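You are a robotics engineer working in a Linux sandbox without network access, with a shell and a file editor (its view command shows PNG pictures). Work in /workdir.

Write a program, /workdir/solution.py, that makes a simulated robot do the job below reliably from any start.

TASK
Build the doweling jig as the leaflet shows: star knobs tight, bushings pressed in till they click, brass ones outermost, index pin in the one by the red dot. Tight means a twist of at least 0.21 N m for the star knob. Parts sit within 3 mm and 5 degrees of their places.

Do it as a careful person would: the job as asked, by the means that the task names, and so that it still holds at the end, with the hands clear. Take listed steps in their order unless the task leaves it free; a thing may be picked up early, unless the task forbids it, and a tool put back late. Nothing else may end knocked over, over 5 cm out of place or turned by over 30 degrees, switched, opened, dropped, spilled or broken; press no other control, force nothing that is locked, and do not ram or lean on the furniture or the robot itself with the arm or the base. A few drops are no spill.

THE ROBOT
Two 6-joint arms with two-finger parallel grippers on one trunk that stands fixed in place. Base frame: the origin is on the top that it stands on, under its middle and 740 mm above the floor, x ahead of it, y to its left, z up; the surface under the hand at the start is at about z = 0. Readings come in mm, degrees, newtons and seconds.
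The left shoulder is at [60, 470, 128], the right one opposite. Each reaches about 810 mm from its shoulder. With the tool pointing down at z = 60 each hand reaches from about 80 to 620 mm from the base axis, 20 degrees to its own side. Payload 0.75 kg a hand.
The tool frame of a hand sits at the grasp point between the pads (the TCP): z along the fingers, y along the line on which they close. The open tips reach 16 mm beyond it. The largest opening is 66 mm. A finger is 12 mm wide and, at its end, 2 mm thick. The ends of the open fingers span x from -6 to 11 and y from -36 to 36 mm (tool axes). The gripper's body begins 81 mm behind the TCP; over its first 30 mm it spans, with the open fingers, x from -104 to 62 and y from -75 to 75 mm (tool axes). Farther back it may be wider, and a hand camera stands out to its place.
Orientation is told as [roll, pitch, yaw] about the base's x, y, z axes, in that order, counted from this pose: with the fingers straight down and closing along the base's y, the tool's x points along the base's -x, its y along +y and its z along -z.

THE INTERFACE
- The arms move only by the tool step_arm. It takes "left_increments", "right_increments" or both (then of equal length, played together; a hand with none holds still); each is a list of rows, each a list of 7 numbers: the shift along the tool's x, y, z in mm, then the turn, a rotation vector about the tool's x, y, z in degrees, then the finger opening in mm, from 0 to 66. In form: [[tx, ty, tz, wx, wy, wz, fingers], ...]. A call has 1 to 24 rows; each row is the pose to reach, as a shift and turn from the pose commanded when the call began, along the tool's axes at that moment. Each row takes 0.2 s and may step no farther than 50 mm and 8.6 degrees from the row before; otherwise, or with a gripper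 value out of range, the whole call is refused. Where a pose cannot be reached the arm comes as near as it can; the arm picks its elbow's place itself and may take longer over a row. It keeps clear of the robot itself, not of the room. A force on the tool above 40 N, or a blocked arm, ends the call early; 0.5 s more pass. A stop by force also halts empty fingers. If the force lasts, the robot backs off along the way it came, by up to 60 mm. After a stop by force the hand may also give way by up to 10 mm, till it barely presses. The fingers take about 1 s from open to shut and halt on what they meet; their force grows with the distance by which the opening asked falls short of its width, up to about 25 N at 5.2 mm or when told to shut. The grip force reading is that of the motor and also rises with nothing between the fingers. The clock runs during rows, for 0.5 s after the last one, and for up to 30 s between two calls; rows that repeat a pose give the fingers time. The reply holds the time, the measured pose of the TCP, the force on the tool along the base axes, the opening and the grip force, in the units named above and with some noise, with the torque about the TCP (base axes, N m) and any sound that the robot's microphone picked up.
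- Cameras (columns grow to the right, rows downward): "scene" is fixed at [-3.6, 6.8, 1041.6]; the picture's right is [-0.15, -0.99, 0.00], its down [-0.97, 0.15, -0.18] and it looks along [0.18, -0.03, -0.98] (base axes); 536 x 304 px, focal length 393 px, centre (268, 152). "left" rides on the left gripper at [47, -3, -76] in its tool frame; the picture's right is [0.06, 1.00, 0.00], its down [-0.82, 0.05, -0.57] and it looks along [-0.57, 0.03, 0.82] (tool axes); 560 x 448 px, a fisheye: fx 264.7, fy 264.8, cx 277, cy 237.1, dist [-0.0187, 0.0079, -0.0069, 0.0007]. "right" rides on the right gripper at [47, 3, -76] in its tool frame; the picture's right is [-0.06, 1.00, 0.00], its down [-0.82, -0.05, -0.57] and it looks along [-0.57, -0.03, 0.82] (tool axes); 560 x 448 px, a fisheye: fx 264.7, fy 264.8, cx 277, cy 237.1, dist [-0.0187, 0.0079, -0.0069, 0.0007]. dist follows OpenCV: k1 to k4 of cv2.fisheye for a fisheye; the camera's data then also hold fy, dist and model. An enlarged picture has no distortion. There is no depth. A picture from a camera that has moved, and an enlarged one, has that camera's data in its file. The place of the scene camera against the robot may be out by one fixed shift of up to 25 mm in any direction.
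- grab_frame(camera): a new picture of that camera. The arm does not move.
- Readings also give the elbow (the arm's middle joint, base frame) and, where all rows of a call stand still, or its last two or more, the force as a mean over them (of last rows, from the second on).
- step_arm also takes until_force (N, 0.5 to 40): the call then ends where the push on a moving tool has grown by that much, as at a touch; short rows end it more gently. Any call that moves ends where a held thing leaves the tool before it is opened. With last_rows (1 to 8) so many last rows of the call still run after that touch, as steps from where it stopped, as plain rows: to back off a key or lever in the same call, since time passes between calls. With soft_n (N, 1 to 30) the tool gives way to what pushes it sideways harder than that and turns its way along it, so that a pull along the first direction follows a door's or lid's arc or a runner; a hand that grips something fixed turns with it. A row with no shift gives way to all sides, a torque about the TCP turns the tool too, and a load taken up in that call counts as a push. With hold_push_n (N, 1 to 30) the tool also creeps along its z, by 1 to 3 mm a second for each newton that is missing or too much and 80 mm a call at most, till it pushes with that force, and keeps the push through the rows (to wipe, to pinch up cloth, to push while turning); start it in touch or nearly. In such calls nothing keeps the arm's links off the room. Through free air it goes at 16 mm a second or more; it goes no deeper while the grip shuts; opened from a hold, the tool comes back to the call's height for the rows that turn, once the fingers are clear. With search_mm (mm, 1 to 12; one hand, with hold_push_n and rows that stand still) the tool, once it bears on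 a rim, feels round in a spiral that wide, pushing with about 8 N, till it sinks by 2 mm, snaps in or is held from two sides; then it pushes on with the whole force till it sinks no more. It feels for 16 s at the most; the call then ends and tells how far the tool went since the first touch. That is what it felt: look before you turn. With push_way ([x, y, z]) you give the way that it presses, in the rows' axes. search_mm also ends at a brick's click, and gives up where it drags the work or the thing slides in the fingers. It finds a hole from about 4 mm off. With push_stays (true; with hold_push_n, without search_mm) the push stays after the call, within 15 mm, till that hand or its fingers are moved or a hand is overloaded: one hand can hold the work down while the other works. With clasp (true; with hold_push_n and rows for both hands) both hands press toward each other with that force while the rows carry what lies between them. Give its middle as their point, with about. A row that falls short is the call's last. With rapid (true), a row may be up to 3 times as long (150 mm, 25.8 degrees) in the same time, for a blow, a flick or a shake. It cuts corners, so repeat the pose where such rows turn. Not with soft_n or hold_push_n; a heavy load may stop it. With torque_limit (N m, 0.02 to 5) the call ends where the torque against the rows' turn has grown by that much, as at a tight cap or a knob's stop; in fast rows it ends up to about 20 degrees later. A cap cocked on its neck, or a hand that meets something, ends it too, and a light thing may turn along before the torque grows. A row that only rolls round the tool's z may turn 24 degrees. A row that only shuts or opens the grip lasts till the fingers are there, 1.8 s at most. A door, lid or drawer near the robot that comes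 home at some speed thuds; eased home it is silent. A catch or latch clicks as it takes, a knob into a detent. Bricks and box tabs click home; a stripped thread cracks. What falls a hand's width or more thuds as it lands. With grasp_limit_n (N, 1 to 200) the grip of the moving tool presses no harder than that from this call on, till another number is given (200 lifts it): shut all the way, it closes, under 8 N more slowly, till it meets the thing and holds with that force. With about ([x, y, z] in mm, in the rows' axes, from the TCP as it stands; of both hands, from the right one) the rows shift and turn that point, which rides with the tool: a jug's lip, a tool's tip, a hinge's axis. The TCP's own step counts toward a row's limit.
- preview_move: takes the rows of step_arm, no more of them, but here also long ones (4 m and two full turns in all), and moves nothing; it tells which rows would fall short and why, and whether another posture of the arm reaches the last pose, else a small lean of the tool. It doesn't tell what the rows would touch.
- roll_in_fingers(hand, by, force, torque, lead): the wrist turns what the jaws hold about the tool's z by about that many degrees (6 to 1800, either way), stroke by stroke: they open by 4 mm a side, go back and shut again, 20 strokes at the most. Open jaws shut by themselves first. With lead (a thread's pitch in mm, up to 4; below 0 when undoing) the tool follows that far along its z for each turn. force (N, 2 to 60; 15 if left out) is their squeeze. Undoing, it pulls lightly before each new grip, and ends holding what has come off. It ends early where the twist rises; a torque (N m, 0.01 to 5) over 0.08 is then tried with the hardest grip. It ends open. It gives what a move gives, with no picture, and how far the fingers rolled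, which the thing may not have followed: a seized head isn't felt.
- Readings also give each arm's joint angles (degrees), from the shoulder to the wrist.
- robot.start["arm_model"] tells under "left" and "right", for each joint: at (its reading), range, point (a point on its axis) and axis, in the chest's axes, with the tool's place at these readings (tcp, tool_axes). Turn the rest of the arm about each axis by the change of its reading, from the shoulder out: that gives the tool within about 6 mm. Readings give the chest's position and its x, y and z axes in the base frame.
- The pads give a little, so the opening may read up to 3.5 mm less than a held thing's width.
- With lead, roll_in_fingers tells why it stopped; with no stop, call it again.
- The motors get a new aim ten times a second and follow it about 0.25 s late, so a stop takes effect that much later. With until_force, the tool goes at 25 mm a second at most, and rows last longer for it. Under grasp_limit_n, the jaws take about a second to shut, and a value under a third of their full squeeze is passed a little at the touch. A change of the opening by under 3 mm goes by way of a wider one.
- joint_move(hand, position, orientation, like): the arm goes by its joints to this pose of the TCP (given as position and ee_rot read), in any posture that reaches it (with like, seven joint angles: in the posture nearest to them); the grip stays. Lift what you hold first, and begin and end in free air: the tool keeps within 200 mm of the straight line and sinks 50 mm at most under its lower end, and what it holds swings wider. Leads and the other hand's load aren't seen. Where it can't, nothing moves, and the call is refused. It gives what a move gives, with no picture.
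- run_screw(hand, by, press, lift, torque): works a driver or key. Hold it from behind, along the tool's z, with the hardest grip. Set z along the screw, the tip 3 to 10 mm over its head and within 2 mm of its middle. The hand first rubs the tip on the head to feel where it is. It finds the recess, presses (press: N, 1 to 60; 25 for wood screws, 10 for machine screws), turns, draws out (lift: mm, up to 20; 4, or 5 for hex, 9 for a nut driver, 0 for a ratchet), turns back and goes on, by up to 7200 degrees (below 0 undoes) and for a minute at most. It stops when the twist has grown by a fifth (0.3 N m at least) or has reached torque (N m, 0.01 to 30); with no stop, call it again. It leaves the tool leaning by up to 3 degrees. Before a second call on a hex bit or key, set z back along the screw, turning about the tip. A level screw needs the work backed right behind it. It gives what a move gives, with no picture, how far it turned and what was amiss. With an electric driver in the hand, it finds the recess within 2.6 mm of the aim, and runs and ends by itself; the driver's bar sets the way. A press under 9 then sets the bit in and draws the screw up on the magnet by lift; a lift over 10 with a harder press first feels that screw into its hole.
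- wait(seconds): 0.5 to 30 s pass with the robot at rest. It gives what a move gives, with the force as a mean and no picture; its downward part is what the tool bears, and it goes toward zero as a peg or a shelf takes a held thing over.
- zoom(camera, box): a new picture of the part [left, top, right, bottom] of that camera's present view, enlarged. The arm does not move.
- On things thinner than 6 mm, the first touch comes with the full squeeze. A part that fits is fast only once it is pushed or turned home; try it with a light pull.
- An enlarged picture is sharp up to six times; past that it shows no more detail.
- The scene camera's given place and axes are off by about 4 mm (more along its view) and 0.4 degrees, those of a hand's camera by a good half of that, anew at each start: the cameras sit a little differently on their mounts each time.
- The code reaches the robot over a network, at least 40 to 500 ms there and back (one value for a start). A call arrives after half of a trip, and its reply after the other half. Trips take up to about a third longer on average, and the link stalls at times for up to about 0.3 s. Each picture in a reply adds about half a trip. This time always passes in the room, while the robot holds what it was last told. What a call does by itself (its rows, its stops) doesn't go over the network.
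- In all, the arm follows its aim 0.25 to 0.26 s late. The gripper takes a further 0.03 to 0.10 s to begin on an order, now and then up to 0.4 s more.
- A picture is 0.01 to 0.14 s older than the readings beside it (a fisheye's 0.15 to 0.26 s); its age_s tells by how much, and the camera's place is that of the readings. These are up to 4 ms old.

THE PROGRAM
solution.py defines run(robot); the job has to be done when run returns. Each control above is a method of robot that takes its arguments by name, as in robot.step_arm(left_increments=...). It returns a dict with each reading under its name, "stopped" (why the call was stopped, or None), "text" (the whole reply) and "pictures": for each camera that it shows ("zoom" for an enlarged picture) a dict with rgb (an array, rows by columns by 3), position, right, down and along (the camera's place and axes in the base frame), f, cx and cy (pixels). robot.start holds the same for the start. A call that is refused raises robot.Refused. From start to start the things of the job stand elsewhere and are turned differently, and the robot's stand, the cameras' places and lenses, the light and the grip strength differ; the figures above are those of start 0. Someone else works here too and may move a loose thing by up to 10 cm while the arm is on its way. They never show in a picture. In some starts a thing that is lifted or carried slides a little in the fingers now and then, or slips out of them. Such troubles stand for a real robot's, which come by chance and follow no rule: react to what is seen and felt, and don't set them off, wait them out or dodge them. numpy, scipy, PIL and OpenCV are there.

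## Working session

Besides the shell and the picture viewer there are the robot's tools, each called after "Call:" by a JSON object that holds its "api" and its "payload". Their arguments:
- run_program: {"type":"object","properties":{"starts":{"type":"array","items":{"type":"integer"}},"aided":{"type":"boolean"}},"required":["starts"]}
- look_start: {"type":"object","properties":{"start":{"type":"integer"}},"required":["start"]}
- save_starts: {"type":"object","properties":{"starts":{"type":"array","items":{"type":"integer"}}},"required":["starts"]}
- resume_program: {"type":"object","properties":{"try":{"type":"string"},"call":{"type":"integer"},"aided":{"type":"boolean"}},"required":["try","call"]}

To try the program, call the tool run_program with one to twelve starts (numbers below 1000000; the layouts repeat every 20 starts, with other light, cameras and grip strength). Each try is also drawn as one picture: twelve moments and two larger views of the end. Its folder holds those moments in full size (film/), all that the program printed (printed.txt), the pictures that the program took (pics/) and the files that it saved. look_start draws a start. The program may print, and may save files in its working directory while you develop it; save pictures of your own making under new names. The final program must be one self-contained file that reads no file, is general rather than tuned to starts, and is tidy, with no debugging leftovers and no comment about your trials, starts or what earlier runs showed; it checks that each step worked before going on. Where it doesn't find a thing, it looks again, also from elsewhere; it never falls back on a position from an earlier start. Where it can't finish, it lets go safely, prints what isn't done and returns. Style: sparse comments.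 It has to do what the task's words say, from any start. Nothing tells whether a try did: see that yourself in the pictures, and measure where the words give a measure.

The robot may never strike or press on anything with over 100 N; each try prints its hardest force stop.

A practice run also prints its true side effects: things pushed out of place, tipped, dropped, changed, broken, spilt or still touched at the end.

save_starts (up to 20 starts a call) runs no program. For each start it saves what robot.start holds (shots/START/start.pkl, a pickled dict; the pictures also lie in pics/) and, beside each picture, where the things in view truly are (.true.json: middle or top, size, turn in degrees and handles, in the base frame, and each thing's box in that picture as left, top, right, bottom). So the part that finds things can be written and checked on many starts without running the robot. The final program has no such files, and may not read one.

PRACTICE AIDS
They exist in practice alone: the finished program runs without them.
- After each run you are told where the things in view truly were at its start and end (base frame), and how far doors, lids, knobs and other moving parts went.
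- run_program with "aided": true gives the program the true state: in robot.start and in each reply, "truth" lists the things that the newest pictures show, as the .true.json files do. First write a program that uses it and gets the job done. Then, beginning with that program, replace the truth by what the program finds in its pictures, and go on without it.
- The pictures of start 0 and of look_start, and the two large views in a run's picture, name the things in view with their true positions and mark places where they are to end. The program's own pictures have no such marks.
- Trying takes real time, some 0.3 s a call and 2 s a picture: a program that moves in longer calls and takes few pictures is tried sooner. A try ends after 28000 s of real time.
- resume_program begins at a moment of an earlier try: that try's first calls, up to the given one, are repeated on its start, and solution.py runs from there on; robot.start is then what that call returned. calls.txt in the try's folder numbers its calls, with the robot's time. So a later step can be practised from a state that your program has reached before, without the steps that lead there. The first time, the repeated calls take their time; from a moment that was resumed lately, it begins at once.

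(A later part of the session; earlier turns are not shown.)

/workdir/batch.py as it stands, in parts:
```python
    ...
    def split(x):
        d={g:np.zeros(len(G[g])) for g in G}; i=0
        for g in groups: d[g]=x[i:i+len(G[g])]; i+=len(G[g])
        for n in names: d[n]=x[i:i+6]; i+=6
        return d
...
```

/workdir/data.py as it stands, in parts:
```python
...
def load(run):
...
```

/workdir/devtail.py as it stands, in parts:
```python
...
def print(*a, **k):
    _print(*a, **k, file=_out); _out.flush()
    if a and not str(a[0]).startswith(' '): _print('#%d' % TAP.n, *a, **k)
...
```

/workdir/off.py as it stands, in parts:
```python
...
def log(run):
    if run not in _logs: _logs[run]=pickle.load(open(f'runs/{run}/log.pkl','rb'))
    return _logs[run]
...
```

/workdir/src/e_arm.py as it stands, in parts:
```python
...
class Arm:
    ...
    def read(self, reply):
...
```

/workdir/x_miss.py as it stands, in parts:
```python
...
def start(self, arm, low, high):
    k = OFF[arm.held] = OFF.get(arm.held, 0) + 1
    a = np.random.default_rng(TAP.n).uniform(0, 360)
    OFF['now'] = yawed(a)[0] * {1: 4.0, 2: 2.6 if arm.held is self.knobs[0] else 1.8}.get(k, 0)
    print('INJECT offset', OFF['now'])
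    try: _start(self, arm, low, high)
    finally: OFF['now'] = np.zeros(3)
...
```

Call:
{"api": "run_program", "payload": {"starts": [163,180,181,183,185,186,187,188]}}

```text
start 163: the program ran to its end; ended at 940 s after 466 calls; force stops 0; side effects: none; picture: runs/030_start163/film.png
truly, at the start (base frame, mm): beech jig fence middle [365.0, -60.0, 26.0], turned -118.0 degrees; drilled jig plate middle [215.0, 305.0, 13.0], turned 168.0 degrees; index pin middle [408.0, -250.0, 24.0], turned -15.0 degrees; thick washer middle [240.0, 205.0, 24.0], turned -90.0 degrees; thick washer middle [240.0, 155.0, 24.0], turned -90.0 degrees; brass drill bushing middle [304.0, -297.0, 35.0], turned -83.0 degrees; steel drill bushing middle [253.0, -303.0, 35.0], turned -83.0 degrees; steel drill bushing middle [272.0, -452.0, 35.0], turned -83.0 degrees; steel drill bushing middle [311.0, -346.0, 35.0], turned -83.0 degrees; steel drill bushing middle [265.0, -402.0, 35.0], turned -83.0 degrees; brass drill bushing middle [259.0, -353.0, 35.0], turned -83.0 degrees; star knob middle [197.0, -183.0, 12.0], turned -149.0 degrees; star knob middle [113.0, -275.0, 12.0], turned 84.0 degrees; small primed panel middle [390.0, 650.0, 78.0], turned -90.0 degrees; bushing block middle [288.0, -374.0, 18.0], turned -83.0 degrees; small primed panel middle [320.0, 650.0, 78.0], turned -90.0 degrees
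truly, at the end (base frame, mm): beech jig fence middle [244.0, -57.0, 26.0], turned -162.0 degrees; drilled jig plate middle [247.0, -67.0, 36.0], turned 18.0 degrees; index pin middle [177.0, -108.0, 44.0], turned 77.0 degrees; thick washer middle [141.0, -91.0, 44.0], turned 15.0 degrees; thick washer middle [346.0, -23.0, 44.0], turned -79.0 degrees; brass drill bushing middle [177.0, -108.0, 41.0], turned 11.0 degrees; steel drill bushing middle [268.0, -78.0, 41.0], turned -50.0 degrees; steel drill bushing middle [207.0, -98.0, 41.0], turned -27.0 degrees; steel drill bushing middle [298.0, -67.0, 41.0], turned -51.0 degrees; steel drill bushing middle [237.0, -88.0, 41.0], turned -52.0 degrees; brass drill bushing middle [328.0, -57.0, 41.0], turned -52.0 degrees; star knob middle [346.0, -23.0, 58.0], turned 87.0 degrees; star knob middle [141.0, -91.0, 58.0], turned -75.0 degrees; bushing block middle [288.0, -374.0, 18.0], turned -83.0 degrees; leaflet middle [584.0, -129.0, 133.0], turned -83.0 degrees
#162 Trying again: the star knob is not where it was.
#174 Trying again: no hand can take the star knob to its place.
#180 Trying again: no hand can take the star knob to its place.
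#198 Trying again: the star knob is not where it was.
#465 The jig is built.
#466 sim 940 s real 1383 s cpu 88 s

start 180: the program ran to its end; ended at 0 s after 0 calls; force stops 0; side effects: none; picture: runs/030_start180/film.png
truly, at the start (base frame, mm): beech jig fence middle [263.0, 62.0, 26.0], turned -167.0 degrees; drilled jig plate middle [339.0, 330.0, 14.0], turned 75.0 degrees; index pin middle [330.0, -181.0, 24.0], turned 144.0 degrees; thick washer middle [190.0, 255.0, 24.0], turned -90.0 degrees; thick washer middle [190.0, 205.0, 24.0], turned -90.0 degrees; brass drill bushing middle [239.0, -205.0, 35.0], turned -89.0 degrees; steel drill bushing middle [187.0, -205.0, 35.0], turned -89.0 degrees; steel drill bushing middle [189.0, -355.0, 35.0], turned -89.0 degrees; steel drill bushing middle [240.0, -255.0, 35.0], turned -89.0 degrees; steel drill bushing middle [189.0, -305.0, 35.0], turned -89.0 degrees; brass drill bushing middle [188.0, -255.0, 35.0], turned -89.0 degrees; star knob middle [91.0, -52.0, 12.0], turned 47.0 degrees; star knob middle [7.0, -277.0, 12.0], turned -88.0 degrees; leaflet middle [540.0, 86.0, 133.0], turned -98.0 degrees; bushing block middle [214.0, -280.0, 18.0], turned -89.0 degrees
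truly, at the end (base frame, mm): beech jig fence middle [263.0, 62.0, 26.0], turned -167.0 degrees; drilled jig plate middle [339.0, 330.0, 14.0], turned 75.0 degrees; index pin middle [330.0, -181.0, 24.0], turned 144.0 degrees; thick washer middle [190.0, 255.0, 24.0], turned -90.0 degrees; thick washer middle [190.0, 205.0, 24.0], turned -90.0 degrees; brass drill bushing middle [239.0, -205.0, 35.0], turned -89.0 degrees; steel drill bushing middle [187.0, -205.0, 35.0], turned -89.0 degrees; steel drill bushing middle [189.0, -355.0, 35.0], turned -89.0 degrees; steel drill bushing middle [240.0, -255.0, 35.0], turned -89.0 degrees; steel drill bushing middle [189.0, -305.0, 35.0], turned -89.0 degrees; brass drill bushing middle [188.0, -255.0, 35.0], turned -89.0 degrees; star knob middle [91.0, -52.0, 12.0], turned 47.0 degrees; star knob middle [7.0, -277.0, 12.0], turned -88.0 degrees; leaflet middle [540.0, 86.0, 133.0], turned -98.0 degrees; bushing block middle [214.0, -280.0, 18.0], turned -89.0 degrees
#0 sim 0 s real 0 s cpu 0 s

start 181: the program ran to its end; ended at 946 s after 447 calls; force stops 0; side effects: none; picture: runs/030_start181/film.png
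truly, at the start (base frame, mm): beech jig fence middle [224.0, 8.0, 26.0], turned -134.0 degrees; drilled jig plate middle [246.0, 460.0, 13.0], turned -87.0 degrees; index pin middle [348.0, -311.0, 29.0], turned -109.0 degrees; thick washer middle [140.0, 305.0, 24.0], turned -90.0 degrees; thick washer middle [140.0, 255.0, 24.0], turned -90.0 degrees; brass drill bushing middle [381.0, -217.0, 35.0], turned -109.0 degrees; steel drill bushing middle [332.0, -200.0, 35.0], turned -109.0 degrees; steel drill bushing middle [282.0, -341.0, 35.0], turned -109.0 degrees; steel drill bushing middle [365.0, -264.0, 35.0], turned -109.0 degrees; steel drill bushing middle [299.0, -294.0, 35.0], turned -109.0 degrees; brass drill bushing middle [315.0, -247.0, 35.0], turned -109.0 degrees; star knob middle [194.0, -163.0, 12.0], turned -126.0 degrees; star knob middle [57.0, -155.0, 12.0], turned -31.0 degrees; leaflet middle [488.0, 96.0, 133.0], turned -97.0 degrees; bushing block middle [332.0, -279.0, 18.0], turned -109.0 degrees
truly, at the end (base frame, mm): beech jig fence middle [207.0, -55.0, 26.0], turned -162.0 degrees; drilled jig plate middle [210.0, -65.0, 36.0], turned 18.0 degrees; index pin middle [139.0, -105.0, 44.0], turned -17.0 degrees; thick washer middle [105.0, -88.0, 44.0], turned -109.0 degrees; thick washer middle [310.0, -21.0, 44.0], turned -102.0 degrees; brass drill bushing middle [139.0, -105.0, 41.0], turned -35.0 degrees; steel drill bushing middle [170.0, -96.0, 41.0], turned -76.0 degrees; steel drill bushing middle [200.0, -86.0, 41.0], turned -57.0 degrees; steel drill bushing middle [261.0, -66.0, 41.0], turned -97.0 degrees; steel drill bushing middle [230.0, -76.0, 41.0], turned -92.0 degrees; brass drill bushing middle [291.0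, -56.0, 41.0], turned -95.0 degrees; star knob middle [105.0, -88.0, 58.0], turned -39.0 degrees; star knob middle [310.0, -21.0, 58.0], turned -149.0 degrees; bushing block middle [332.0, -279.0, 18.0], turned -109.0 degrees; small primed panel middle [290.0, 750.0, 78.0], turned -90.0 degrees; leaflet middle [488.0, 96.0, 133.0], turned -97.0 degrees
#446 The jig is built.
#447 sim 946 s real 1376 s cpu 50 s

start 183: the program ran to its end; ended at 919 s after 439 calls; force stops 0; side effects: none; picture: runs/030_start183/film.png
truly, at the start (base frame, mm): beech jig fence middle [365.0, -60.0, 26.0], turned -118.0 degrees; drilled jig plate middle [215.0, 305.0, 13.0], turned 168.0 degrees; index pin middle [408.0, -250.0, 24.0], turned -15.0 degrees; thick washer middle [240.0, 205.0, 24.0], turned -90.0 degrees; thick washer middle [240.0, 155.0, 24.0], turned -90.0 degrees; brass drill bushing middle [304.0, -297.0, 35.0], turned -83.0 degrees; steel drill bushing middle [253.0, -303.0, 35.0], turned -83.0 degrees; steel drill bushing middle [272.0, -452.0, 35.0], turned -83.0 degrees; steel drill bushing middle [311.0, -346.0, 35.0], turned -83.0 degrees; steel drill bushing middle [265.0, -402.0, 35.0], turned -83.0 degrees; brass drill bushing middle [259.0, -353.0, 35.0], turned -83.0 degrees; star knob middle [197.0, -183.0, 12.0], turned -149.0 degrees; star knob middle [113.0, -275.0, 12.0], turned 84.0 degrees; bushing block middle [288.0, -374.0, 18.0], turned -83.0 degrees; small primed panel middle [390.0, 650.0, 78.0], turned -90.0 degrees; small primed panel middle [320.0, 650.0, 78.0], turned -90.0 degrees
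truly, at the end (base frame, mm): beech jig fence middle [243.0, -2.0, 26.0], turned 172.0 degrees; drilled jig plate middle [242.0, -13.0, 36.0], turned -7.0 degrees; index pin middle [160.0, -19.0, 44.0], turned 55.0 degrees; thick washer middle [136.0, 12.0, 44.0], turned -135.0 degrees; thick washer middle [350.0, -17.0, 44.0], turned -111.0 degrees; brass drill bushing middle [160.0, -19.0, 41.0], turned -18.0 degrees; steel drill bushing middle [224.0, -27.0, 41.0], turned -48.0 degrees; steel drill bushing middle [192.0, -23.0, 41.0], turned -24.0 degrees; steel drill bushing middle [287.0, -35.0, 41.0], turned -45.0 degrees; steel drill bushing middle [255.0, -31.0, 41.0], turned -47.0 degrees; brass drill bushing middle [319.0, -40.0, 41.0], turned -63.0 degrees; star knob middle [136.0, 12.0, 58.0], turned -59.0 degrees; star knob middle [350.0, -16.0, 58.0], turned -120.0 degrees; bushing block middle [288.0, -374.0, 18.0], turned -83.0 degrees; small primed panel middle [320.0, 650.0, 78.0], turned -90.0 degrees; leaflet middle [584.0, -129.0, 133.0], turned -83.0 degrees
#132 Trying again: the star knob is not where it was.
#332 Trying again: the steel bushing did not go in.
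#438 The jig is built.
#439 sim 919 s real 1311 s cpu 55 s

start 185: the program ran to its end; ended at 840 s after 417 calls; force stops 0; side effects: none; picture: runs/030_start185/film.png
truly, at the start (base frame, mm): beech jig fence middle [231.0, 58.0, 26.0], turned -125.0 degrees; drilled jig plate middle [231.0, 376.0, 16.0], turned 75.0 degrees; index pin middle [321.0, -202.0, 24.0], turned -150.0 degrees; thick washer middle [140.0, 305.0, 24.0], turned -90.0 degrees; thick washer middle [140.0, 255.0, 24.0], turned -90.0 degrees; brass drill bushing middle [243.0, -171.0, 35.0], turned -93.0 degrees; steel drill bushing middle [191.0, -169.0, 35.0], turned -93.0 degrees; steel drill bushing middle [183.0, -319.0, 35.0], turned -93.0 degrees; steel drill bushing middle [240.0, -221.0, 35.0], turned -93.0 degrees; steel drill bushing middle [186.0, -269.0, 35.0], turned -93.0 degrees; brass drill bushing middle [188.0, -219.0, 35.0], turned -93.0 degrees; star knob middle [104.0, -121.0, 12.0], turned 19.0 degrees; star knob middle [3.0, -192.0, 12.0], turned 54.0 degrees; leaflet middle [457.0, 87.0, 133.0], turned -95.0 degrees; bushing block middle [213.0, -245.0, 18.0], turned -93.0 degrees
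truly, at the end (base frame, mm): beech jig fence middle [201.0, 14.0, 26.0], turned -31.0 degrees; drilled jig plate middle [195.0, 5.0, 36.0], turned -31.0 degrees; index pin middle [118.0, 32.0, 44.0], turned -62.0 degrees; thick washer middle [108.0, 69.0, 44.0], turned -110.0 degrees; thick washer middle [293.0, -41.0, 44.0], turned -91.0 degrees; brass drill bushing middle [118.0, 32.0, 41.0], turned -68.0 degrees; steel drill bushing middle [145.0, 15.0, 41.0], turned -83.0 degrees; steel drill bushing middle [200.0, -17.0, 41.0], turned -85.0 degrees; steel drill bushing middle [228.0, -34.0, 41.0], turned -82.0 degrees; steel drill bushing middle [173.0, -1.0, 41.0], turned -85.0 degrees; brass drill bushing middle [255.0, -50.0, 41.0], turned -116.0 degrees; star knob middle [293.0, -41.0, 58.0], turned -86.0 degrees; star knob middle [108.0, 69.0, 58.0], turned -144.0 degrees; bushing block middle [214.0, -243.0, 18.0], turned -93.0 degrees; small primed panel middle [290.0, 750.0, 78.0], turned -90.0 degrees; small primed panel middle [220.0, 750.0, 78.0], turned -90.0 degrees
#416 The jig is built.
#417 sim 840 s real 1276 s cpu 45 s

start 186: the program ran to its end; ended at 815 s after 321 calls; force stops 0; side effects: none; picture: runs/030_start186/film.png
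truly, at the start (base frame, mm): beech jig fence middle [344.0, -104.0, 26.0], turned -81.0 degrees; drilled jig plate middle [206.0, 289.0, 12.0], turned -18.0 degrees; index pin middle [347.0, -276.0, 24.0], turned 69.0 degrees; thick washer middle [190.0, 155.0, 24.0], turned -90.0 degrees; thick washer middle [190.0, 105.0, 24.0], turned -90.0 degrees; brass drill bushing middle [287.0, -337.0, 35.0], turned -87.0 degrees; steel drill bushing middle [235.0, -339.0, 35.0], turned -87.0 degrees; steel drill bushing middle [243.0, -489.0, 35.0], turned -87.0 degrees; steel drill bushing middle [290.0, -387.0, 35.0], turned -87.0 degrees; steel drill bushing middle [240.0, -439.0, 35.0], turned -87.0 degrees; brass drill bushing middle [238.0, -389.0, 35.0], turned -87.0 degrees; star knob middle [48.0, -179.0, 12.0], turned 96.0 degrees; star knob middle [101.0, -347.0, 12.0], turned 28.0 degrees; small primed panel middle [340.0, 600.0, 78.0], turned -90.0 degrees; small primed panel middle [270.0, 600.0, 78.0], turned -90.0 degrees; bushing block middle [265.0, -413.0, 18.0], turned -87.0 degrees
truly, at the end (base frame, mm): beech jig fence middle [203.0, -33.0, 26.0], turned -159.0 degrees; drilled jig plate middle [207.0, -44.0, 36.0], turned 21.0 degrees; index pin middle [347.0, -276.0, 24.0], turned 69.0 degrees; thick washer middle [304.0, 5.0, 44.0], turned -77.0 degrees; brass drill bushing middle [287.0, -337.0, 35.0], turned -87.0 degrees; steel drill bushing middle [235.0, -339.0, 35.0], turned -87.0 degrees; steel drill bushing middle [243.0, -489.0, 35.0], turned -87.0 degrees; steel drill bushing middle [290.0, -387.0, 35.0], turned -87.0 degrees; steel drill bushing middle [240.0, -439.0, 35.0], turned -87.0 degrees; brass drill bushing middle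 [238.0, -389.0, 35.0], turned -87.0 degrees; star knob middle [48.0, -179.0, 12.0], turned 96.0 degrees; star knob middle [101.0, -347.0, 12.0], turned 28.0 degrees; bushing block middle [265.0, -413.0, 18.0], turned -87.0 degrees; small primed panel middle [270.0, 600.0, 78.0], turned -90.0 degrees; small primed panel middle [340.0, 600.0, 78.0], turned -90.0 degrees; grooved door stile middle [191.0, 725.0, 23.0], turned -90.0 degrees
#210 Trying again: no hand can take the star knob to its place.
#223 Trying again: no hand can take the star knob to its place.
#290 Trying again: no hand can take the star knob to its place.
#296 Trying again: no hand can take the star knob to its place.
#302 Trying again: no hand can take the star knob to its place.
#308 Trying again: no hand can take the star knob to its place.
#314 Trying again: no hand can take the star knob to its place.
#320 Stopped: no hand can take the star knob to its place. Not done: star knob, star knob, steel bushing, steel bushing, steel bushing, steel bushing, brass bushing, brass bushing, index pin.
#321 sim 814 s real 1004 s cpu 171 s

start 187: the program ran to its end; ended at 526 s after 237 calls; force stops 0; side effects: none; picture: runs/030_start187/film.png
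truly, at the start (base frame, mm): beech jig fence middle [132.0, -13.0, 26.0], turned -84.0 degrees; drilled jig plate middle [416.0, 400.0, 6.0], turned 70.0 degrees; index pin middle [415.0, -256.0, 24.0], turned -116.0 degrees; thick washer middle [190.0, 305.0, 24.0], turned -90.0 degrees; thick washer middle [190.0, 255.0, 24.0], turned -90.0 degrees; brass drill bushing middle [296.0, -185.0, 35.0], turned -90.0 degrees; steel drill bushing middle [244.0, -185.0, 35.0], turned -90.0 degrees; steel drill bushing middle [244.0, -335.0, 35.0], turned -90.0 degrees; steel drill bushing middle [296.0, -235.0, 35.0], turned -90.0 degrees; steel drill bushing middle [244.0, -285.0, 35.0], turned -90.0 degrees; brass drill bushing middle [244.0, -235.0, 35.0], turned -90.0 degrees; star knob middle [150.0, -199.0, 12.0], turned -127.0 degrees; star knob middle [5.0, -241.0, 12.0], turned 137.0 degrees; bushing block middle [270.0, -260.0, 18.0], turned -90.0 degrees; small primed panel middle [340.0, 750.0, 78.0], turned -90.0 degrees; small primed panel middle [270.0, 750.0, 78.0], turned -90.0 degrees
truly, at the end (base frame, mm): beech jig fence middle [187.0, 34.0, 26.0], turned 170.0 degrees; drilled jig plate middle [184.0, 23.0, 36.0], turned -10.0 degrees; index pin middle [415.0, -256.0, 24.0], turned -116.0 degrees; thick washer middle [80.0, 53.0, 44.0], turned -153.0 degrees; thick washer middle [293.0, 15.0, 44.0], turned -121.0 degrees; brass drill bushing middle [296.0, -185.0, 35.0], turned -90.0 degrees; steel drill bushing middle [244.0, -185.0, 35.0], turned -90.0 degrees; steel drill bushing middle [244.0, -335.0, 35.0], turned -90.0 degrees; steel drill bushing middle [296.0, -235.0, 35.0], turned -90.0 degrees; steel drill bushing middle [244.0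, -285.0, 35.0], turned -90.0 degrees; brass drill bushing middle [244.0, -235.0, 35.0], turned -90.0 degrees; star knob middle [98.0, -162.0, 12.0], turned -117.0 degrees; star knob middle [293.0, 15.0, 58.0], turned -70.0 degrees; bushing block middle [270.0, -260.0, 18.0], turned -90.0 degrees; small primed panel middle [340.0, 750.0, 78.0], turned -90.0 degrees; small primed panel middle [270.0, 750.0, 78.0], turned -90.0 degrees
#127 Trying again: the star knob is not where it was.
#159 Trying again: the star knob missed its stud.
#221 Trying again: there is no room to turn the knob.
#223 Trying again: there is no room to turn the knob.
#225 Trying again: there is no room to turn the knob.
#227 Trying again: there is no room to turn the knob.
#229 Trying again: there is no room to turn the knob.
#230 Trying again: there is no room to turn the knob.
#231 Trying again: there is no room to turn the knob.
#232 Stopped: there is no room to turn the knob. Not done: star knob, steel bushing, steel bushing, steel bushing, steel bushing, brass bushing, brass bushing, index pin.
#237 sim 526 s real 738 s cpu 36 s

start 188: the program ran to its end; ended at 829 s after 429 calls; force stops 0; side effects: none; picture: runs/030_start188/film.png
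truly, at the start (base frame, mm): beech jig fence middle [351.0, -80.0, 26.0], turned 81.0 degrees; drilled jig plate middle [164.0, 208.0, 11.0], turned 163.0 degrees; index pin middle [381.0, -414.0, 29.0], turned -84.0 degrees; thick washer middle [240.0, 105.0, 24.0], turned -90.0 degrees; thick washer middle [240.0, 55.0, 24.0], turned -90.0 degrees; brass drill bushing middle [371.0, -315.0, 35.0], turned -84.0 degrees; steel drill bushing middle [319.0, -320.0, 35.0], turned -84.0 degrees; steel drill bushing middle [335.0, -469.0, 35.0], turned -84.0 degrees; steel drill bushing middle [376.0, -365.0, 35.0], turned -84.0 degrees; steel drill bushing middle [330.0, -420.0, 35.0], turned -84.0 degrees; brass drill bushing middle [324.0, -370.0, 35.0], turned -84.0 degrees; star knob middle [225.0, -254.0, 12.0], turned -7.0 degrees; star knob middle [204.0, -509.0, 12.0], turned -55.0 degrees; small primed panel middle [389.0, 550.0, 78.0], turned -90.0 degrees; small primed panel middle [320.0, 550.0, 78.0], turned -90.0 degrees; bushing block middle [353.0, -392.0, 18.0], turned -84.0 degrees
truly, at the end (base frame, mm): beech jig fence middle [232.0, -40.0, 26.0], turned 21.0 degrees; drilled jig plate middle [236.0, -50.0, 36.0], turned 21.0 degrees; index pin middle [167.0, -94.0, 44.0], turned -79.0 degrees; thick washer middle [130.0, -79.0, 44.0], turned 163.0 degrees; thick washer middle [333.0, -2.0, 44.0], turned -83.0 degrees; brass drill bushing middle [167.0, -94.0, 41.0], turned -89.0 degrees; steel drill bushing middle [257.0, -60.0, 41.0], turned -45.0 degrees; steel drill bushing middle [197.0, -83.0, 41.0], turned -25.0 degrees; steel drill bushing middle [287.0, -49.0, 41.0], turned -49.0 degrees; steel drill bushing middle [227.0, -71.0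, 41.0], turned -24.0 degrees; brass drill bushing middle [317.0, -38.0, 41.0], turned -47.0 degrees; star knob middle [333.0, -2.0, 58.0], turned -149.0 degrees; star knob middle [131.0, -78.0, 58.0], turned -102.0 degrees; small primed panel middle [320.0, 550.0, 78.0], turned -90.0 degrees; bushing block middle [352.0, -392.0, 18.0], turned -85.0 degrees; small primed panel middle [389.0, 550.0, 78.0], turned -90.0 degrees
#216 Trying again: the star knob did not take the thread.
#233 Trying again: the star knob did not take the thread.
#428 The jig is built.
#429 sim 829 s real 1213 s cpu 51 s
```

```bash
cd /workdir; cat runs/030_start180/detail.txt; echo ======; grep -v "trial .* q0.[0-5]" runs/030_start186/detail.txt | sed -n '/== step 1/,$p' | cut -c1-170 | head -120
```

```text
  ~~~~~^^^^^^^^^^^^^
  File "solution.py", line 1581, in __init__
    super().__init__(robot)
    ~~~~~~~~~~~~~~~~^^^^^^^
  File "solution.py", line 1309, in __init__
    super().__init__(robot)
    ~~~~~~~~~~~~~~~~^^^^^^^
  File "solution.py", line 997, in __init__
    self.left, self.right = self.arms = [Arm(self, side) for side in ("left", "right")]
                                         ~~~^^^^^^^^^^^^
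  File "solution.py", line 763, in __init__
    self.read(start)
    ~~~~~~~~~^^^^^^^
  File "solution.py", line 799, in read
    self.q = self.solve(stated, np.array(reply[self.side + "_joint angles"])[JOINTS] * DEG)
             ~~~~~~~~~~^^^^^^^^^^^^^^^^^^^^^^^^^^^^^^^^^^^^^^^^^^^^^^^^^^^^^^^^^^^^^^^^^^^^
  File "solution.py", line 784, in solve
    raise Trouble(f"the {self.side} arm cannot reach {T[:3, 3].round()}")
<run_path>.Trouble: the left arm cannot reach [352.  30. 220.]

sim 0 s real 0 s cpu 0 s
======
 == step 1 lay_fence call 55 t 141
  #74 trial star knob q0.90 n131 s6
  #74 trial star knob q0.90 n131 s14
  #74 trial star knob q0.92 n130 s11
  #131 trial star knob q0.85 n171 s6
  #131 trial star knob q0.75 n165 s7
  #131 trial star knob q0.76 n165 s13
   site 5116 [210. -48.] 20 cost 63 low 62 high 114 left 557 right 523
  #133 match fence ok  q0.90 n181 s1 [-0.2  0.5  0.3]
  #139 match fence ok  q0.86 n221 s4 / q0.86 n219 s1 [-0.7  1.6 -0.4] grip [ 2.1  0.2 -5.3] tilt 0.9
  #141 match fence ok  q0.85 n220 s0 / q0.86 n219 s0 [ 0.   0.1 -0.1] grip [ 2.   0.2 -5.2] tilt 0.7
  #146 match fence ok  q0.86 n177 s1 / q0.82 n177 s0 [-0.8 -0.4 -0.2]
 == step 2 fit_plate call 146 t 354
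  #149 match plate ok  q0.78 n239 s29 / q0.73 n239 s23 [-1.5  0.8  3.1]
  #149 trial plate q1.00 n238 s5
  #149 trial plate q0.61 n255 s5
  #155 match plate ok  q0.99 n266 s7 [-0.7  0.7  0.5] grip [4.4 0.5 5.4] tilt 2.5
   stud view [ 90. -80.   0.] shown 1.00 cost 105
  #157 match fence ok  q0.93 n164 s10 [-1.6 -0.9 -1.9]
   stud view [-90. 110. -40.] shown 0.50 cost 119
  #159 match fence ok  q0.95 n115 s9 [-0.   0.3 -1.6]
  #161 match plate ok  q1.00 n266 s0 [0.1 0.  0.1] grip [4.2 0.4 5.3] tilt 2.4
  #163 match plate ok  q0.99 n266 s0 [0. 0. 0.] grip [4.2 0.4 5.3] tilt 2.4
  #167 aimed [0.5 0.4 9.6] [0.6 0.2 0. ] F [-2.1  9.1 -5.5] w 57.7
  #168 dipped [0.8 1.6 0. ] [-0.3  0.2 -0.1] F [-4.6 16.8  2.8] w 57.7
  #169 wiggled [ -0.8   3.4 -12.2] [-1.4  0.5 -0.4] F [-6.4 18.9 -3.4] w 57.7
  #170 down [ 0.1  0.8 -0.4] [-0.1  0.   0.3] F [ 2.9 -9.4  1.5] w 57.7
  #173 match plate ok  q0.99 n232 s3 [-0.2  1.3 -0.5]
   height -0.1
 == step 3 fit_washer call 173 t 420
  #175 match washer ok  q0.87 n274 s5 / q0.87 n274 s5 [-0.3  0.1 -1.2]
  #180 match washer ok  q0.93 n258 s4 [ 1.  -1.2  0. ] grip [ 2.2  0.3 10. ] tilt 0.4
  #182 match plate ok  q0.91 n251 s3 [0.7 0.1 0.2]
  #184 match washer ok  q0.94 n232 s0 [ 0. -0. -0.] grip [ 2.1  0.2 10.1] tilt 0.4
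  #184 match plate ok  q0.91 n145 s2 [-0.1  0.3  0. ]
  #184 aimed [ 0.3 -0.2  3.2] [-0.1 -0.4 -0.2] F [ 0.2 -0.6  3. ] w 21.5
  #185 dipped [ 0.1  0.5 -5.3] [-0.3  0.3 -0.2] F [-3.1  5.8  1.9] w 21.5
  #186 down [ 0.2  0.2 -0.7] [-0.3  0.3 -0.3] F [ 0.4 -1.1  4.7] w 21.5
  #189 match plate ok  q0.82 n264 s4 / q0.84 n265 s4 [ 0.  -0.1 -0.6]
  #190 match washer ok  q0.86 n209 s13 [ 0.2  0.4 -1.6]
   height -0.8
 == step 4 fit_washer call 190 t 449
  #192 match washer ok  q0.93 n288 s0 [ 0.4  0.  -0. ]
  #199 match washer ok  q0.92 n263 s0 [0.5 0.4 0.2] grip [ 3.5  0.2 10.4] tilt 0.5
  #201 match plate ok  q0.98 n302 s3 [0.3 0.6 0.1]
  #203 match washer ok  q0.98 n197 s0 [ 0. -0. -0.] grip [ 3.4  0.2 10.4] tilt 0.5
  #203 match plate ok  q0.75 n263 s4 [-0.1  0.2 -0.2]
  #204 aimed [ 0.8 -0.3  7.6] [-0.3 -0.5 -0.1] F [ 0.4 -2.4  0.7] w 21.5
  #205 dipped [-0.2  1.3 -9.2] [-0.2  1.  -0. ] F [-1.9 15.8  1.3] w 21.5
  #206 down [-0.5  0.6 -2.2] [-0.2  0.7 -0. ] F [  0.7 -15.5  -4.1] w 21.5
  #209 match plate ok  q0.90 n333 s2 [-0.1  0.4 -0.2]
  #210 match washer ok  q0.85 n180 s9 [-0.1 -0.3 -1.4]
   height -0.7
 == step 5 fit_knob call 210 t 488
Trying again: no hand can take the star knob to its place.
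  #215 trial star knob q0.73 n113 s0
  #215 trial star knob q0.71 n113 s8
  #215 trial star knob q0.69 n131 s5
  #215 trial star knob q0.73 n113 s11
  #215 trial star knob q0.73 n115 s10
  #215 trial star knob q0.68 n127 s11
  #215 trial star knob q0.67 n127 s12
  #217 match star knob BAD q0.50 n167 s3 [0. 0. 0.]
  #221 trial star knob q0.69 n20 s9
  #221 trial star knob q0.77 n15 s9
  #221 trial star knob q0.63 n20 s5
  #221 trial star knob q0.71 n17 s6
  #221 trial star knob q0.66 n20 s13
  #221 trial star knob q0.63 n17 s10
  #221 trial star knob q0.60 n46 s10
  #221 trial star knob q0.87 n56 s12
  #221 trial star knob q0.77 n60 s11
  #221 trial star knob q0.96 n50 s11
  #221 trial star knob q0.88 n54 s18
  #223 match star knob ok  q0.97 n93 s2 [0.1 0.5 0. ]
Trying again: no hand can take the star knob to its place.
  #227 trial star knob q1.00 n60 s6
  #227 trial star knob q0.84 n68 s6
  #227 trial star knob q0.97 n59 s5
  #229 match star knob BAD q0.50 n71 s7 [0. 0. 0.]
  #233 trial star knob q0.62 n20 s14
  #233 trial star knob q0.60 n25 s19
  #233 trial star knob q0.62 n27 s14
  #233 trial star knob q0.64 n70 s14
  #235 match star knob BAD q0.30 n112 s3 [0. 0. 0.]
  #239 trial star knob q0.83 n29 s11
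  #239 trial star knob q0.60 n53 s4
  #242 match star knob BAD q0.44 n65 s8 [0. 0. 0.]
  #248 match plate ok  q0.94 n207 s1 [ 0.5 -0.1  0. ]
  #251 match plate ok  q0.92 n238 s1 [ 0.   0.  -0.2]
  #254 match plate ok  q0.92 n257 s1 [-0.2  0.3  0.1]
  #257 match plate ok  q0.92 n151 s2 [-0.1  0.6 -0.2]
  #261 match washer stand ok  q0.93 n47 s2 [-0.4  0.2 -0.3]
  #265 match bushing block ok  q1.00 n102 s3 [ 0.  -0.1  0.7]
  #268 match bushing block ok  q1.00 n100 s2 [-0.2 -0.4 -0.2]
  #271 match bushing block ok  q0.99 n95 s1 [-0.4 -0.2 -0.2]
  #276 trial star knob q0.63 n16 s4
  #276 trial star knob q0.75 n14 s5
  #276 trial star knob q0.64 n22 s5
  #276 trial star knob q0.66 n22 s4
  #276 trial star knob q0.74 n27 s6
  #276 trial star knob q0.67 n15 s6
  #276 trial star knob q0.96 n35 s14
  #276 trial star knob q0.98 n35 s23
  #276 trial star knob q0.73 n55 s18
  #276 trial star knob q0.70 n52 s15
  #276 trial star knob q0.65 n15 s3
  #276 trial star knob q0.64 n13 s5
  #280 trial star knob q0.65 n51 s19
  #282 match star knob BAD q0.42 n62 s11 [0. 0. 0.]
  #288 trial star knob q0.87 n107 s6
  #288 trial star knob q0.87 n107 s14
  #288 trial star knob q0.80 n112 s10
  #288 trial star knob q0.60 n44 s10
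  #290 match star knob ok  q0.68 n171 s9 [-0.   0.4  0.1]
Trying again: no hand can take the star knob to its place.
  #294 trial star knob q0.70 n119 s0
  #294 trial star knob q0.70 n102 s8
  #294 trial star knob q0.71 n121 s12
  #294 trial star knob q0.71 n121 s12
```

```bash
cd /workdir; grep -v "trial .* q0.[0-5]" runs/030_start187/detail.txt | grep -E "found|site|== step|pull|tight|Trying|match (plate|fence)" | cut -c1-260 | head -60; grep -H -E "pull|tight after" runs/030_*/detail.txt | cut -c10-120
```

```text
 == step 0 survey call 0 t 0
  #9 match fence ok  q0.97 n86 s1 [ 1.4 -0.5  0.3]
  #11 match fence ok  q0.99 n97 s11 [0.5 0.4 1.2]
  #13 match fence ok  q0.98 n73 s1 [0.1 0.1 0.2]
  #19 match fence ok  q1.00 n65 s0 [0.8 0.9 0.9]
  #19 match plate BAD q0.00 n0 s0 [0. 0. 0.]
  #21 match plate ok  q0.98 n147 s0 [-0.5  0.2  0.1]
  #23 match fence ok  q0.88 n87 s1 [0.2 0.2 0.3]
  #23 match plate ok  q1.00 n14 s1 [0.  0.2 0.7]
  #25 match fence ok  q0.98 n69 s0 [0.4 0.2 0.2]
  #27 match fence ok  q0.93 n84 s0 [ 0.1  0.2 -0. ]
  #27 match fence ok  q0.93 n84 s0 [ 0.2  0.2 -0.1]
  #25 match fence ok  q0.98 n69 s0 [ 0.1 -0.1  0. ]
  #23 match fence ok  q0.88 n87 s0 [-0.  -0.1  0. ]
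  #23 match plate ok  q1.00 n14 s1 [-0.1 -0.4 -0.1]
  #21 match plate ok  q0.98 n147 s1 [ 0.1  0.3 -0.4]
  #19 match fence ok  q0.95 n65 s0 [-0.2 -0.1 -0.1]
  #17 match plate ok  q1.00 n134 s2 [-0.   0.3 -0. ]
  #13 match fence ok  q0.98 n73 s0 [ 0.1 -0.2 -0. ]
  #11 match fence ok  q0.95 n99 s4 [-0.9  0.  -0. ]
  #9 match fence ok  q0.95 n87 s1 [ 0.2 -0.   0.5]
  #9 match plate ok  q0.95 n54 s6 [ 0.9 -0.7 -3.7]
  #7 match plate BAD q0.66 n17 s0 [0. 0. 0.]
  #5 match fence ok  q1.00 n94 s0 [-0.1 -0.  -0. ]
  found [('bushing', [270, -259, 36]), ('fence', [132, -13, 30]), ('plate', [415, 400, 14]), ('washer ', [190, 280, 10]), ('index p', [415, -254, 47]), ('washer', [190, 254, 25]), ('washer', [190, 305, 26]), ('star kn', [5, -241, 24]), ('star kn', [150, -199, 
 == step 1 lay_fence call 42 t 108
   site 4181 [202. -40.] 30 cost 65 low 33 high 120 left 566 right 538
  #44 match fence ok  q0.93 n184 s3 [-0.4  0.9  0.9]
  #52 match fence ok  q0.91 n223 s0 [-0.1 -0.2  0.3] grip [ 4.5  0.  -4.1] tilt 0.2
  #54 match fence ok  q0.75 n223 s0 / q0.72 n223 s0 [ 0.   0.1 -0.1] grip [ 4.4  0.1 -4. ] tilt 0.2
  #59 match fence ok  q0.91 n176 s2 [-1.3 -0.5 -0.3]
 == step 2 fit_plate call 59 t 143
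  #62 match plate ok  q0.92 n251 s9 [ 2.5  0.8 -0.6]
  #69 match plate ok  q0.98 n273 s5 [-1.2  0.6 -0.2] grip [ 3.6 -0.2  5.6] tilt 2.5
  #71 match fence ok  q0.83 n161 s2 / q0.84 n161 s1 [0.6 0.4 0.5]
  #73 match fence ok  q0.76 n140 s1 / q0.74 n136 s0 [-0.1  0.2 -0.2]
  #75 match plate ok  q0.99 n273 s0 [ 0.   0.  -0.1] grip [ 3.6 -0.2  5.6] tilt 2.5
  #77 match plate ok  q0.98 n273 s0 [ 0.  0. -0.] grip [ 3.6 -0.2  5.6] tilt 2.6
  #82 match plate ok  q1.00 n243 s2 [-0.   1.3  0.5]
 == step 3 fit_washer call 82 t 190
  #93 match plate ok  q0.96 n310 s3 [-0.2  0.2  0.2]
  #95 match plate ok  q0.99 n169 s3 [-0.2  0.3 -0.2]
  #103 match plate ok  q0.92 n293 s1 [-0.2 -0.2  0.3]
 == step 4 fit_washer call 104 t 231
  #115 match plate ok  q0.99 n252 s4 [-0.1  0.2  0.6]
  #117 match plate ok  q0.79 n254 s3 [ 0.2  0.2 -0.1]
  #123 match plate ok  q0.94 n267 s1 [-0.2  0.1  0.2]
 == step 5 fit_knob call 124 t 268
Trying again: the star knob is not where it was.
  #149 match plate ok  q0.88 n292 s7 [1.2 0.8 0.6]
  #151 match plate ok  q0.81 n106 s1 [ 0.3 -0.2  0.1]
Trying again: the star knob missed its stud.
  #163 match plate ok  q0.92 n291 s3 [ 0.5  0.3 -0. ]
  #165 match plate ok  q0.72 n112 s4 [ 0.3 -0.1 -0.1]
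   pull 4.6 rose 1.07 stayed 1.33 n 7105
   tight after 1761
  #210 match plate BAD q0.11 n302 s2 / q0.17 n288 s4 [0. 0. 0.]
 == step 6 fit_knob call 210 t 471
Trying again: there is no room to turn the knob.
Trying again: there is no room to turn the knob.
start163/detail.txt:   pull 4.5 rose 2.15 stayed 4.01 n 7287
start163/detail.txt:   tight after 1719
start163/detail.txt:   pull 5.0 rose 1.55 stayed 2.01 n 6910
start163/detail.txt:   tight after 1852
start181/detail.txt:   pull 4.6 rose 1.76 stayed 2.83 n 9234
start181/detail.txt:   tight after 1717
start181/detail.txt:   pull 4.0 rose 0.77 stayed 1.02 n 8351
start181/detail.txt:   tight after 1720
start183/detail.txt:   pull 3.1 rose 1.17 stayed 1.81 n 6890
start183/detail.txt:   tight after 1745
start183/detail.txt:   pull 4.5 rose 0.93 stayed 2.03 n 6903
start183/detail.txt:   tight after 1716
start185/detail.txt:   pull 3.8 rose 0.63 stayed 1.09 n 12704
start185/detail.txt:   tight after 1714
start185/detail.txt:   pull 3.0 rose 0.74 stayed 1.09 n 6296
start185/detail.txt:   tight after 1716
start187/detail.txt:   pull 4.6 rose 1.07 stayed 1.33 n 7105
start187/detail.txt:   tight after 1761
start188/detail.txt:   pull 3.3 rose 0.60 stayed 1.53 n 7359
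start188/detail.txt:   tight after 1716
start188/detail.txt:   pull 5.4 rose 2.25 stayed 2.19 n 6284
start188/detail.txt:   pull 5.7 rose 1.28 stayed 1.25 n 5977
start188/detail.txt:   pull 3.8 rose 0.89 stayed 0.93 n 6297
start188/detail.txt:   tight after 1748
```

```bash
cd /workdir; for s in 187 183 163 188; do echo == $s; grep -B26 -A1 -E "tight after (17[3-9]|18)" runs/030_start$s/detail.txt | grep -v "regrip" | cut -c1-110; done
```

```text
== 187
  #168 aimed [0.6 0.2 4.7] [-0.2  1.6  0.1] F [-0.6 -1.  -2.8] w 28.5
  #169 dipped [ 0.5 -0.8 -1.8] [-0.4  1.   0.1] F [ 0.1 -0.7  8. ] w 28.5
  #170 match star knob ok  q0.94 n234 s1 [ 0.  0. -0.] grip [0.7 0.  0.3] tilt 2.6
   pull 4.6 rose 1.07 stayed 1.33 n 7105
   stroke 316 [294.7  16.3  73.5] twist 0.05 [ -6.7 -15.1   2.9]
   stroke 615 [294.   17.   73.3] twist 0.07 [ 4.2 11.2  1.6]
   stroke 913 [294.3  17.2  74. ] twist 0.06 [3.7 7.7 1.5]
   stroke 1211 [293.4  18.2  74.5] twist 0.07 [-0.4 -0.1  0.3]
   stroke 1510 [293.9  16.7  73.9] twist 0.08 [-2.3 -3.  -0.1]
   stroke 1637 [293.2  17.3  73.9] twist 0.07 [-2.8 -6.5  0.6]
  #195 step_arm STOP: stopped in row 22 (right hand): the torque grew by the amount asked; the commanded pose 
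   stroke 1744 [291.3  17.6  70.9] twist 0.18 [2.9 8.2 3. ]
   step 0.16 [ 2.   4.8 19.7] [291.3  17.6  70.8]
   step 0.21 [-1.  -0.5 17.6] [291.4  17.7  70.8]
   step 0.21 [-1.2 -3.2 17.3] [291.4  17.7  70.8]
   step 0.23 [-1.3 -4.4 19.7] [291.5  17.7  70.8]
   step 0.28 [-3.  -6.2 18.3] [291.5  17.7  70.8]
   step 0.32 [ -4.7 -10.7  16.1] [291.6  17.8  70.8]
   step 0.33 [ -4.5 -10.2  16.7] [291.6  17.8  70.8]
   step 0.22 [ 5.  12.2 23.9] [291.6  17.7  70.7]
   step 0.44 [ 4.5  9.8 24.1] [291.6  17.7  70.7]
   tight after 1761
  #210 match plate BAD q0.11 n302 s2 / q0.17 n288 s4 [0. 0. 0.]
== 183
  #159 aimed [ 1.4  1.2 10.4] [1.1 0.6 0.3] F [ 0.9  0.8 -0.3] w 28.5
  #160 dipped [-0.3 -0.1 -1.6] [ 0.4 -0.7  0.2] F [ -9.  -13.5   3.6] w 28.5
  #161 match star knob ok  q0.84 n232 s6 / q0.85 n232 s0 [-0.2 -0.1 -0.1] grip [0.6 0.  0.5] tilt 1.5
   pull 3.1 rose 1.17 stayed 1.81 n 6890
   stroke 316 [344.8 -13.8  73.4] twist 0.06 [-2.8 -6.9  5.5]
   stroke 615 [345.4 -13.9  73.2] twist 0.06 [0.7 0.7 0.6]
   stroke 913 [344.7 -14.3  74.1] twist 0.01 [-10.8 -17.4  -0.5]
   stroke 1212 [346.2 -12.8  74.2] twist 0.03 [ 8.1 12.6  2.6]
   stroke 1510 [344.9 -13.3  74.7] twist 0.06 [1.3 3.4 2.9]
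   stroke 1637 [344.9 -13.1  74. ] twist 0.06 [-1.  -1.4  1.8]
  #186 step_arm STOP: stopped in row 19 (right hand): the torque grew by the amount asked; the commanded pose 
   stroke 1727 [345.1 -14.5  72.4] twist 0.13 [5.2 9.1 4.4]
   step 0.10 [-0.9 -2.5 18.7] [345.2 -14.6  72.2]
   step 0.15 [-2.  -4.4 18.1] [345.2 -14.5  72.2]
   step 0.18 [-1.5 -1.7 19.8] [345.2 -14.5  72.2]
   step 0.20 [-4.2 -6.6 18.8] [345.3 -14.4  72.2]
   step 0.24 [ 5.6  7.4 24.2] [345.3 -14.4  72.1]
   step 0.26 [ -5.8 -12.1  16.4] [345.3 -14.4  72.2]
   step 0.28 [-1.5 -5.  21.3] [345.3 -14.4  72.1]
   step 0.28 [ 5.8  7.3 25.9] [345.4 -14.3  72.1]
   step 0.35 [ 3.1  2.  24.7] [345.4 -14.2  72.1]
   tight after 1745
  #201 match plate BAD q0.21 n235 s3 / q0.25 n223 s3 [0. 0. 0.]
== 163
  #276 match plate ok  q0.72 n177 s9 [ 0.8 -0.2 -0.3]
  #278 aimed [0.7 0.8 5.6] [0.2 0.9 0.1] F [-0.2  1.8 -0.5] w 28.8
  #279 dipped [ 0.8  0.2 -0.7] [-0.3  0.2  0.1] F [ -2.3 -10.8   6.4] w 28.8
  #280 match star knob ok  q0.91 n249 s0 [-0.  -0.1 -0. ] grip [ 0.6 -0.1  0.2] tilt 3.3
   pull 5.0 rose 1.55 stayed 2.01 n 6910
   stroke 316 [133.3 -85.6  73.5] twist 0.08 [-2.  -5.7  5.1]
   stroke 614 [134.1 -85.2  73.7] twist 0.10 [0.9 4.9 1.6]
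   stroke 912 [133.8 -84.9  74.6] twist 0.01 [-0.3  1.3  1. ]
   stroke 1211 [133.8 -85.5  74.4] twist 0.05 [ 1.1 -1.7  1.6]
   stroke 1509 [134.1 -85.5  74.2] twist 0.05 [-0.2 -0.9  3.5]
   stroke 1637 [131.1 -85.1  72.6] twist 0.08 [-1.2  0.8  3.6]
   stroke 1747 [126.5 -83.3  71.3] twist 0.06 [-1.8 -2.5 15.3]
   stroke 1815 [130.2 -83.   71.7] twist 0.04 [-2.1  1.1 14.6]
  #310 step_arm STOP: stopped in row 7 (right hand): the torque grew by the amount asked; the commanded pose i
   stroke 1844 [132.9 -85.5  70.9] twist 0.18 [0.2 1.1 1.6]
   step 0.21 [ 1.6  2.6 20.1] [133.  -85.4  70.7]
   step 0.27 [-0.4 -3.4 17.6] [132.9 -85.5  70.7]
   step 0.33 [ 0.1 -1.2 18.2] [133.  -85.5  70.7]
   step 0.25 [ 1.6  5.4 21.4] [133.1 -85.5  70.6]
   step 0.35 [ 1.   4.1 23.7] [133.  -85.5  70.6]
   tight after 1852
  #320 match plate ok  q0.95 n98 s3 [-3.3  1.7  0.5]
== 188
  #225 dipped [-0.4  0.  -0.8] [-0.6 -2.7 -0.1] F [-1.2 -9.4  6.5] w 28.6
  #226 match star knob ok  q0.86 n245 s28 / q0.85 n245 s0 [-0.3 -0.4 -0.1] grip [-0.1 -0.1  0.5] tilt 1.7
   pull 5.7 rose 1.28 stayed 1.25 n 5977
Trying again: the star knob did not take the thread.
  #237 match plate ok  q0.83 n246 s19 / q0.86 n245 s0 [ 0.4  2.1 -0.1]
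  #239 match star knob ok  q0.89 n236 s25 / q0.88 n235 s1 [0.3 0.1 1.1] grip [ 0.1  0.  -0.6] tilt 0.3
  #239 match plate ok  q0.84 n182 s3 [ 0.3  0.1 -0.2]
  #240 aimed [0.3 1.6 6.2] [ 1.3 -0.2 -0.1] F [-0.4  2.1 -0.1] w 28.6
  #241 dipped [ 0.   0.3 -0. ] [ 0.9 -1.1 -0.1] F [ -1.4 -10.7   8.1] w 28.6
  #242 match star knob ok  q0.70 n245 s13 / q0.87 n246 s0 [0.1 0.1 0.1] grip [ 0.2  0.  -0.7] tilt 2.7
   pull 3.8 rose 0.89 stayed 0.93 n 6297
   stroke 316 [130.1 -72.4  73.5] twist 0.08 [-1.9 -5.3  4.2]
   stroke 614 [130.  -71.5  73.6] twist 0.02 [ 1.1  4.9 -0.4]
   stroke 913 [130.3 -71.9  73.8] twist 0.07 [ 0.3  0.4 -0.5]
   stroke 1211 [130.3 -72.   73.3] twist 0.04 [-0.4 -1.7  0. ]
   stroke 1510 [129.8 -71.4  72.5] twist 0.04 [-0.5 -1.8  0.5]
   stroke 1638 [130.1 -72.3  72.1] twist 0.07 [ 0.4 -3.3  0.6]
  #266 step_arm STOP: stopped in row 23 (right hand): the torque grew by the amount asked; the commanded pose 
   stroke 1745 [129.9 -73.1  69.8] twist 0.22 [-0.3 -0.2  0.3]
   step 0.22 [ 0.  -3.2 17.9] [129.8 -73.1  69.6]
   step 0.38 [ 0.1 -3.2 18.4] [129.8 -73.   69.6]
   tight after 1748
  #272 match plate ok  q0.87 n221 s1 / q0.87 n220 s1 [-1.2  1.9  0.3]
```

```bash
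cd /workdir; cat > /tmp/q.py <<'E'
exec(open('/workdir/off.py').read())
L=log('030_start180'); e=L[0][2]
for s in ('left','right'):
    print(e[s+'_position'],e[s+'_ee_rot'],e[s+'_joint angles'],e[s+'_elbow']); m=e['arm_model'][s]; print(m['at'],m['range'],m['tcp'])
import re
for f in sorted(glob.glob('shots/*/start.pkl'))[:40]:
    e=pickle.load(open(f,'rb')); print(f.split('/')[1],e['left_joint angles'][3],end='; ')
E
python /tmp/q.py
```

```text
[351.6, 30.4, 220.2] [0.8, 0.5, -0.2] [56.5, 48.5, 0.0, 14.2, 0.0, 118.2, 56.2] [206.1, 249.9, 282.0]
[56.47, 48.51, 0.0, 14.21, 0.0, 118.23, 56.19] [[-175.0, 175.0], [-104.0, 70.0], [0.0, 0.0], [2.0, 178.0], [-175.0, 175.0], [-105.0, 126.0], [-175.0, 175.0]] [351.4, 30.3, 92.0]
[357.7, -374.4, 270.2] [-0.3, 0.7, 0.0] [17.8, -7.9, 0.0, 90.9, 0.0, 97.8, 17.7] [77.1, -465.1, 433.0]
[17.8, -7.9, 0.0, 90.94, -0.03, 97.78, 17.72] [[-175.0, 175.0], [-104.0, 70.0], [0.0, 0.0], [2.0, 178.0], [-175.0, 175.0], [-105.0, 126.0], [-175.0, 175.0]] [357.8, -374.5, 142.0]
0 33.2; 1 41.1; 10 50.1; 11 74.9; 12 36.4; 13 81.1; 14 71.2; 15 99.2; 16 75.2; 17 81.8; 18 30.5; 19 43.1; 2 49.6; 3 15.8; 4 99.2; 5 25.0; 6 99.2; 7 35.6; 8 99.2; 9 45.1; 
```

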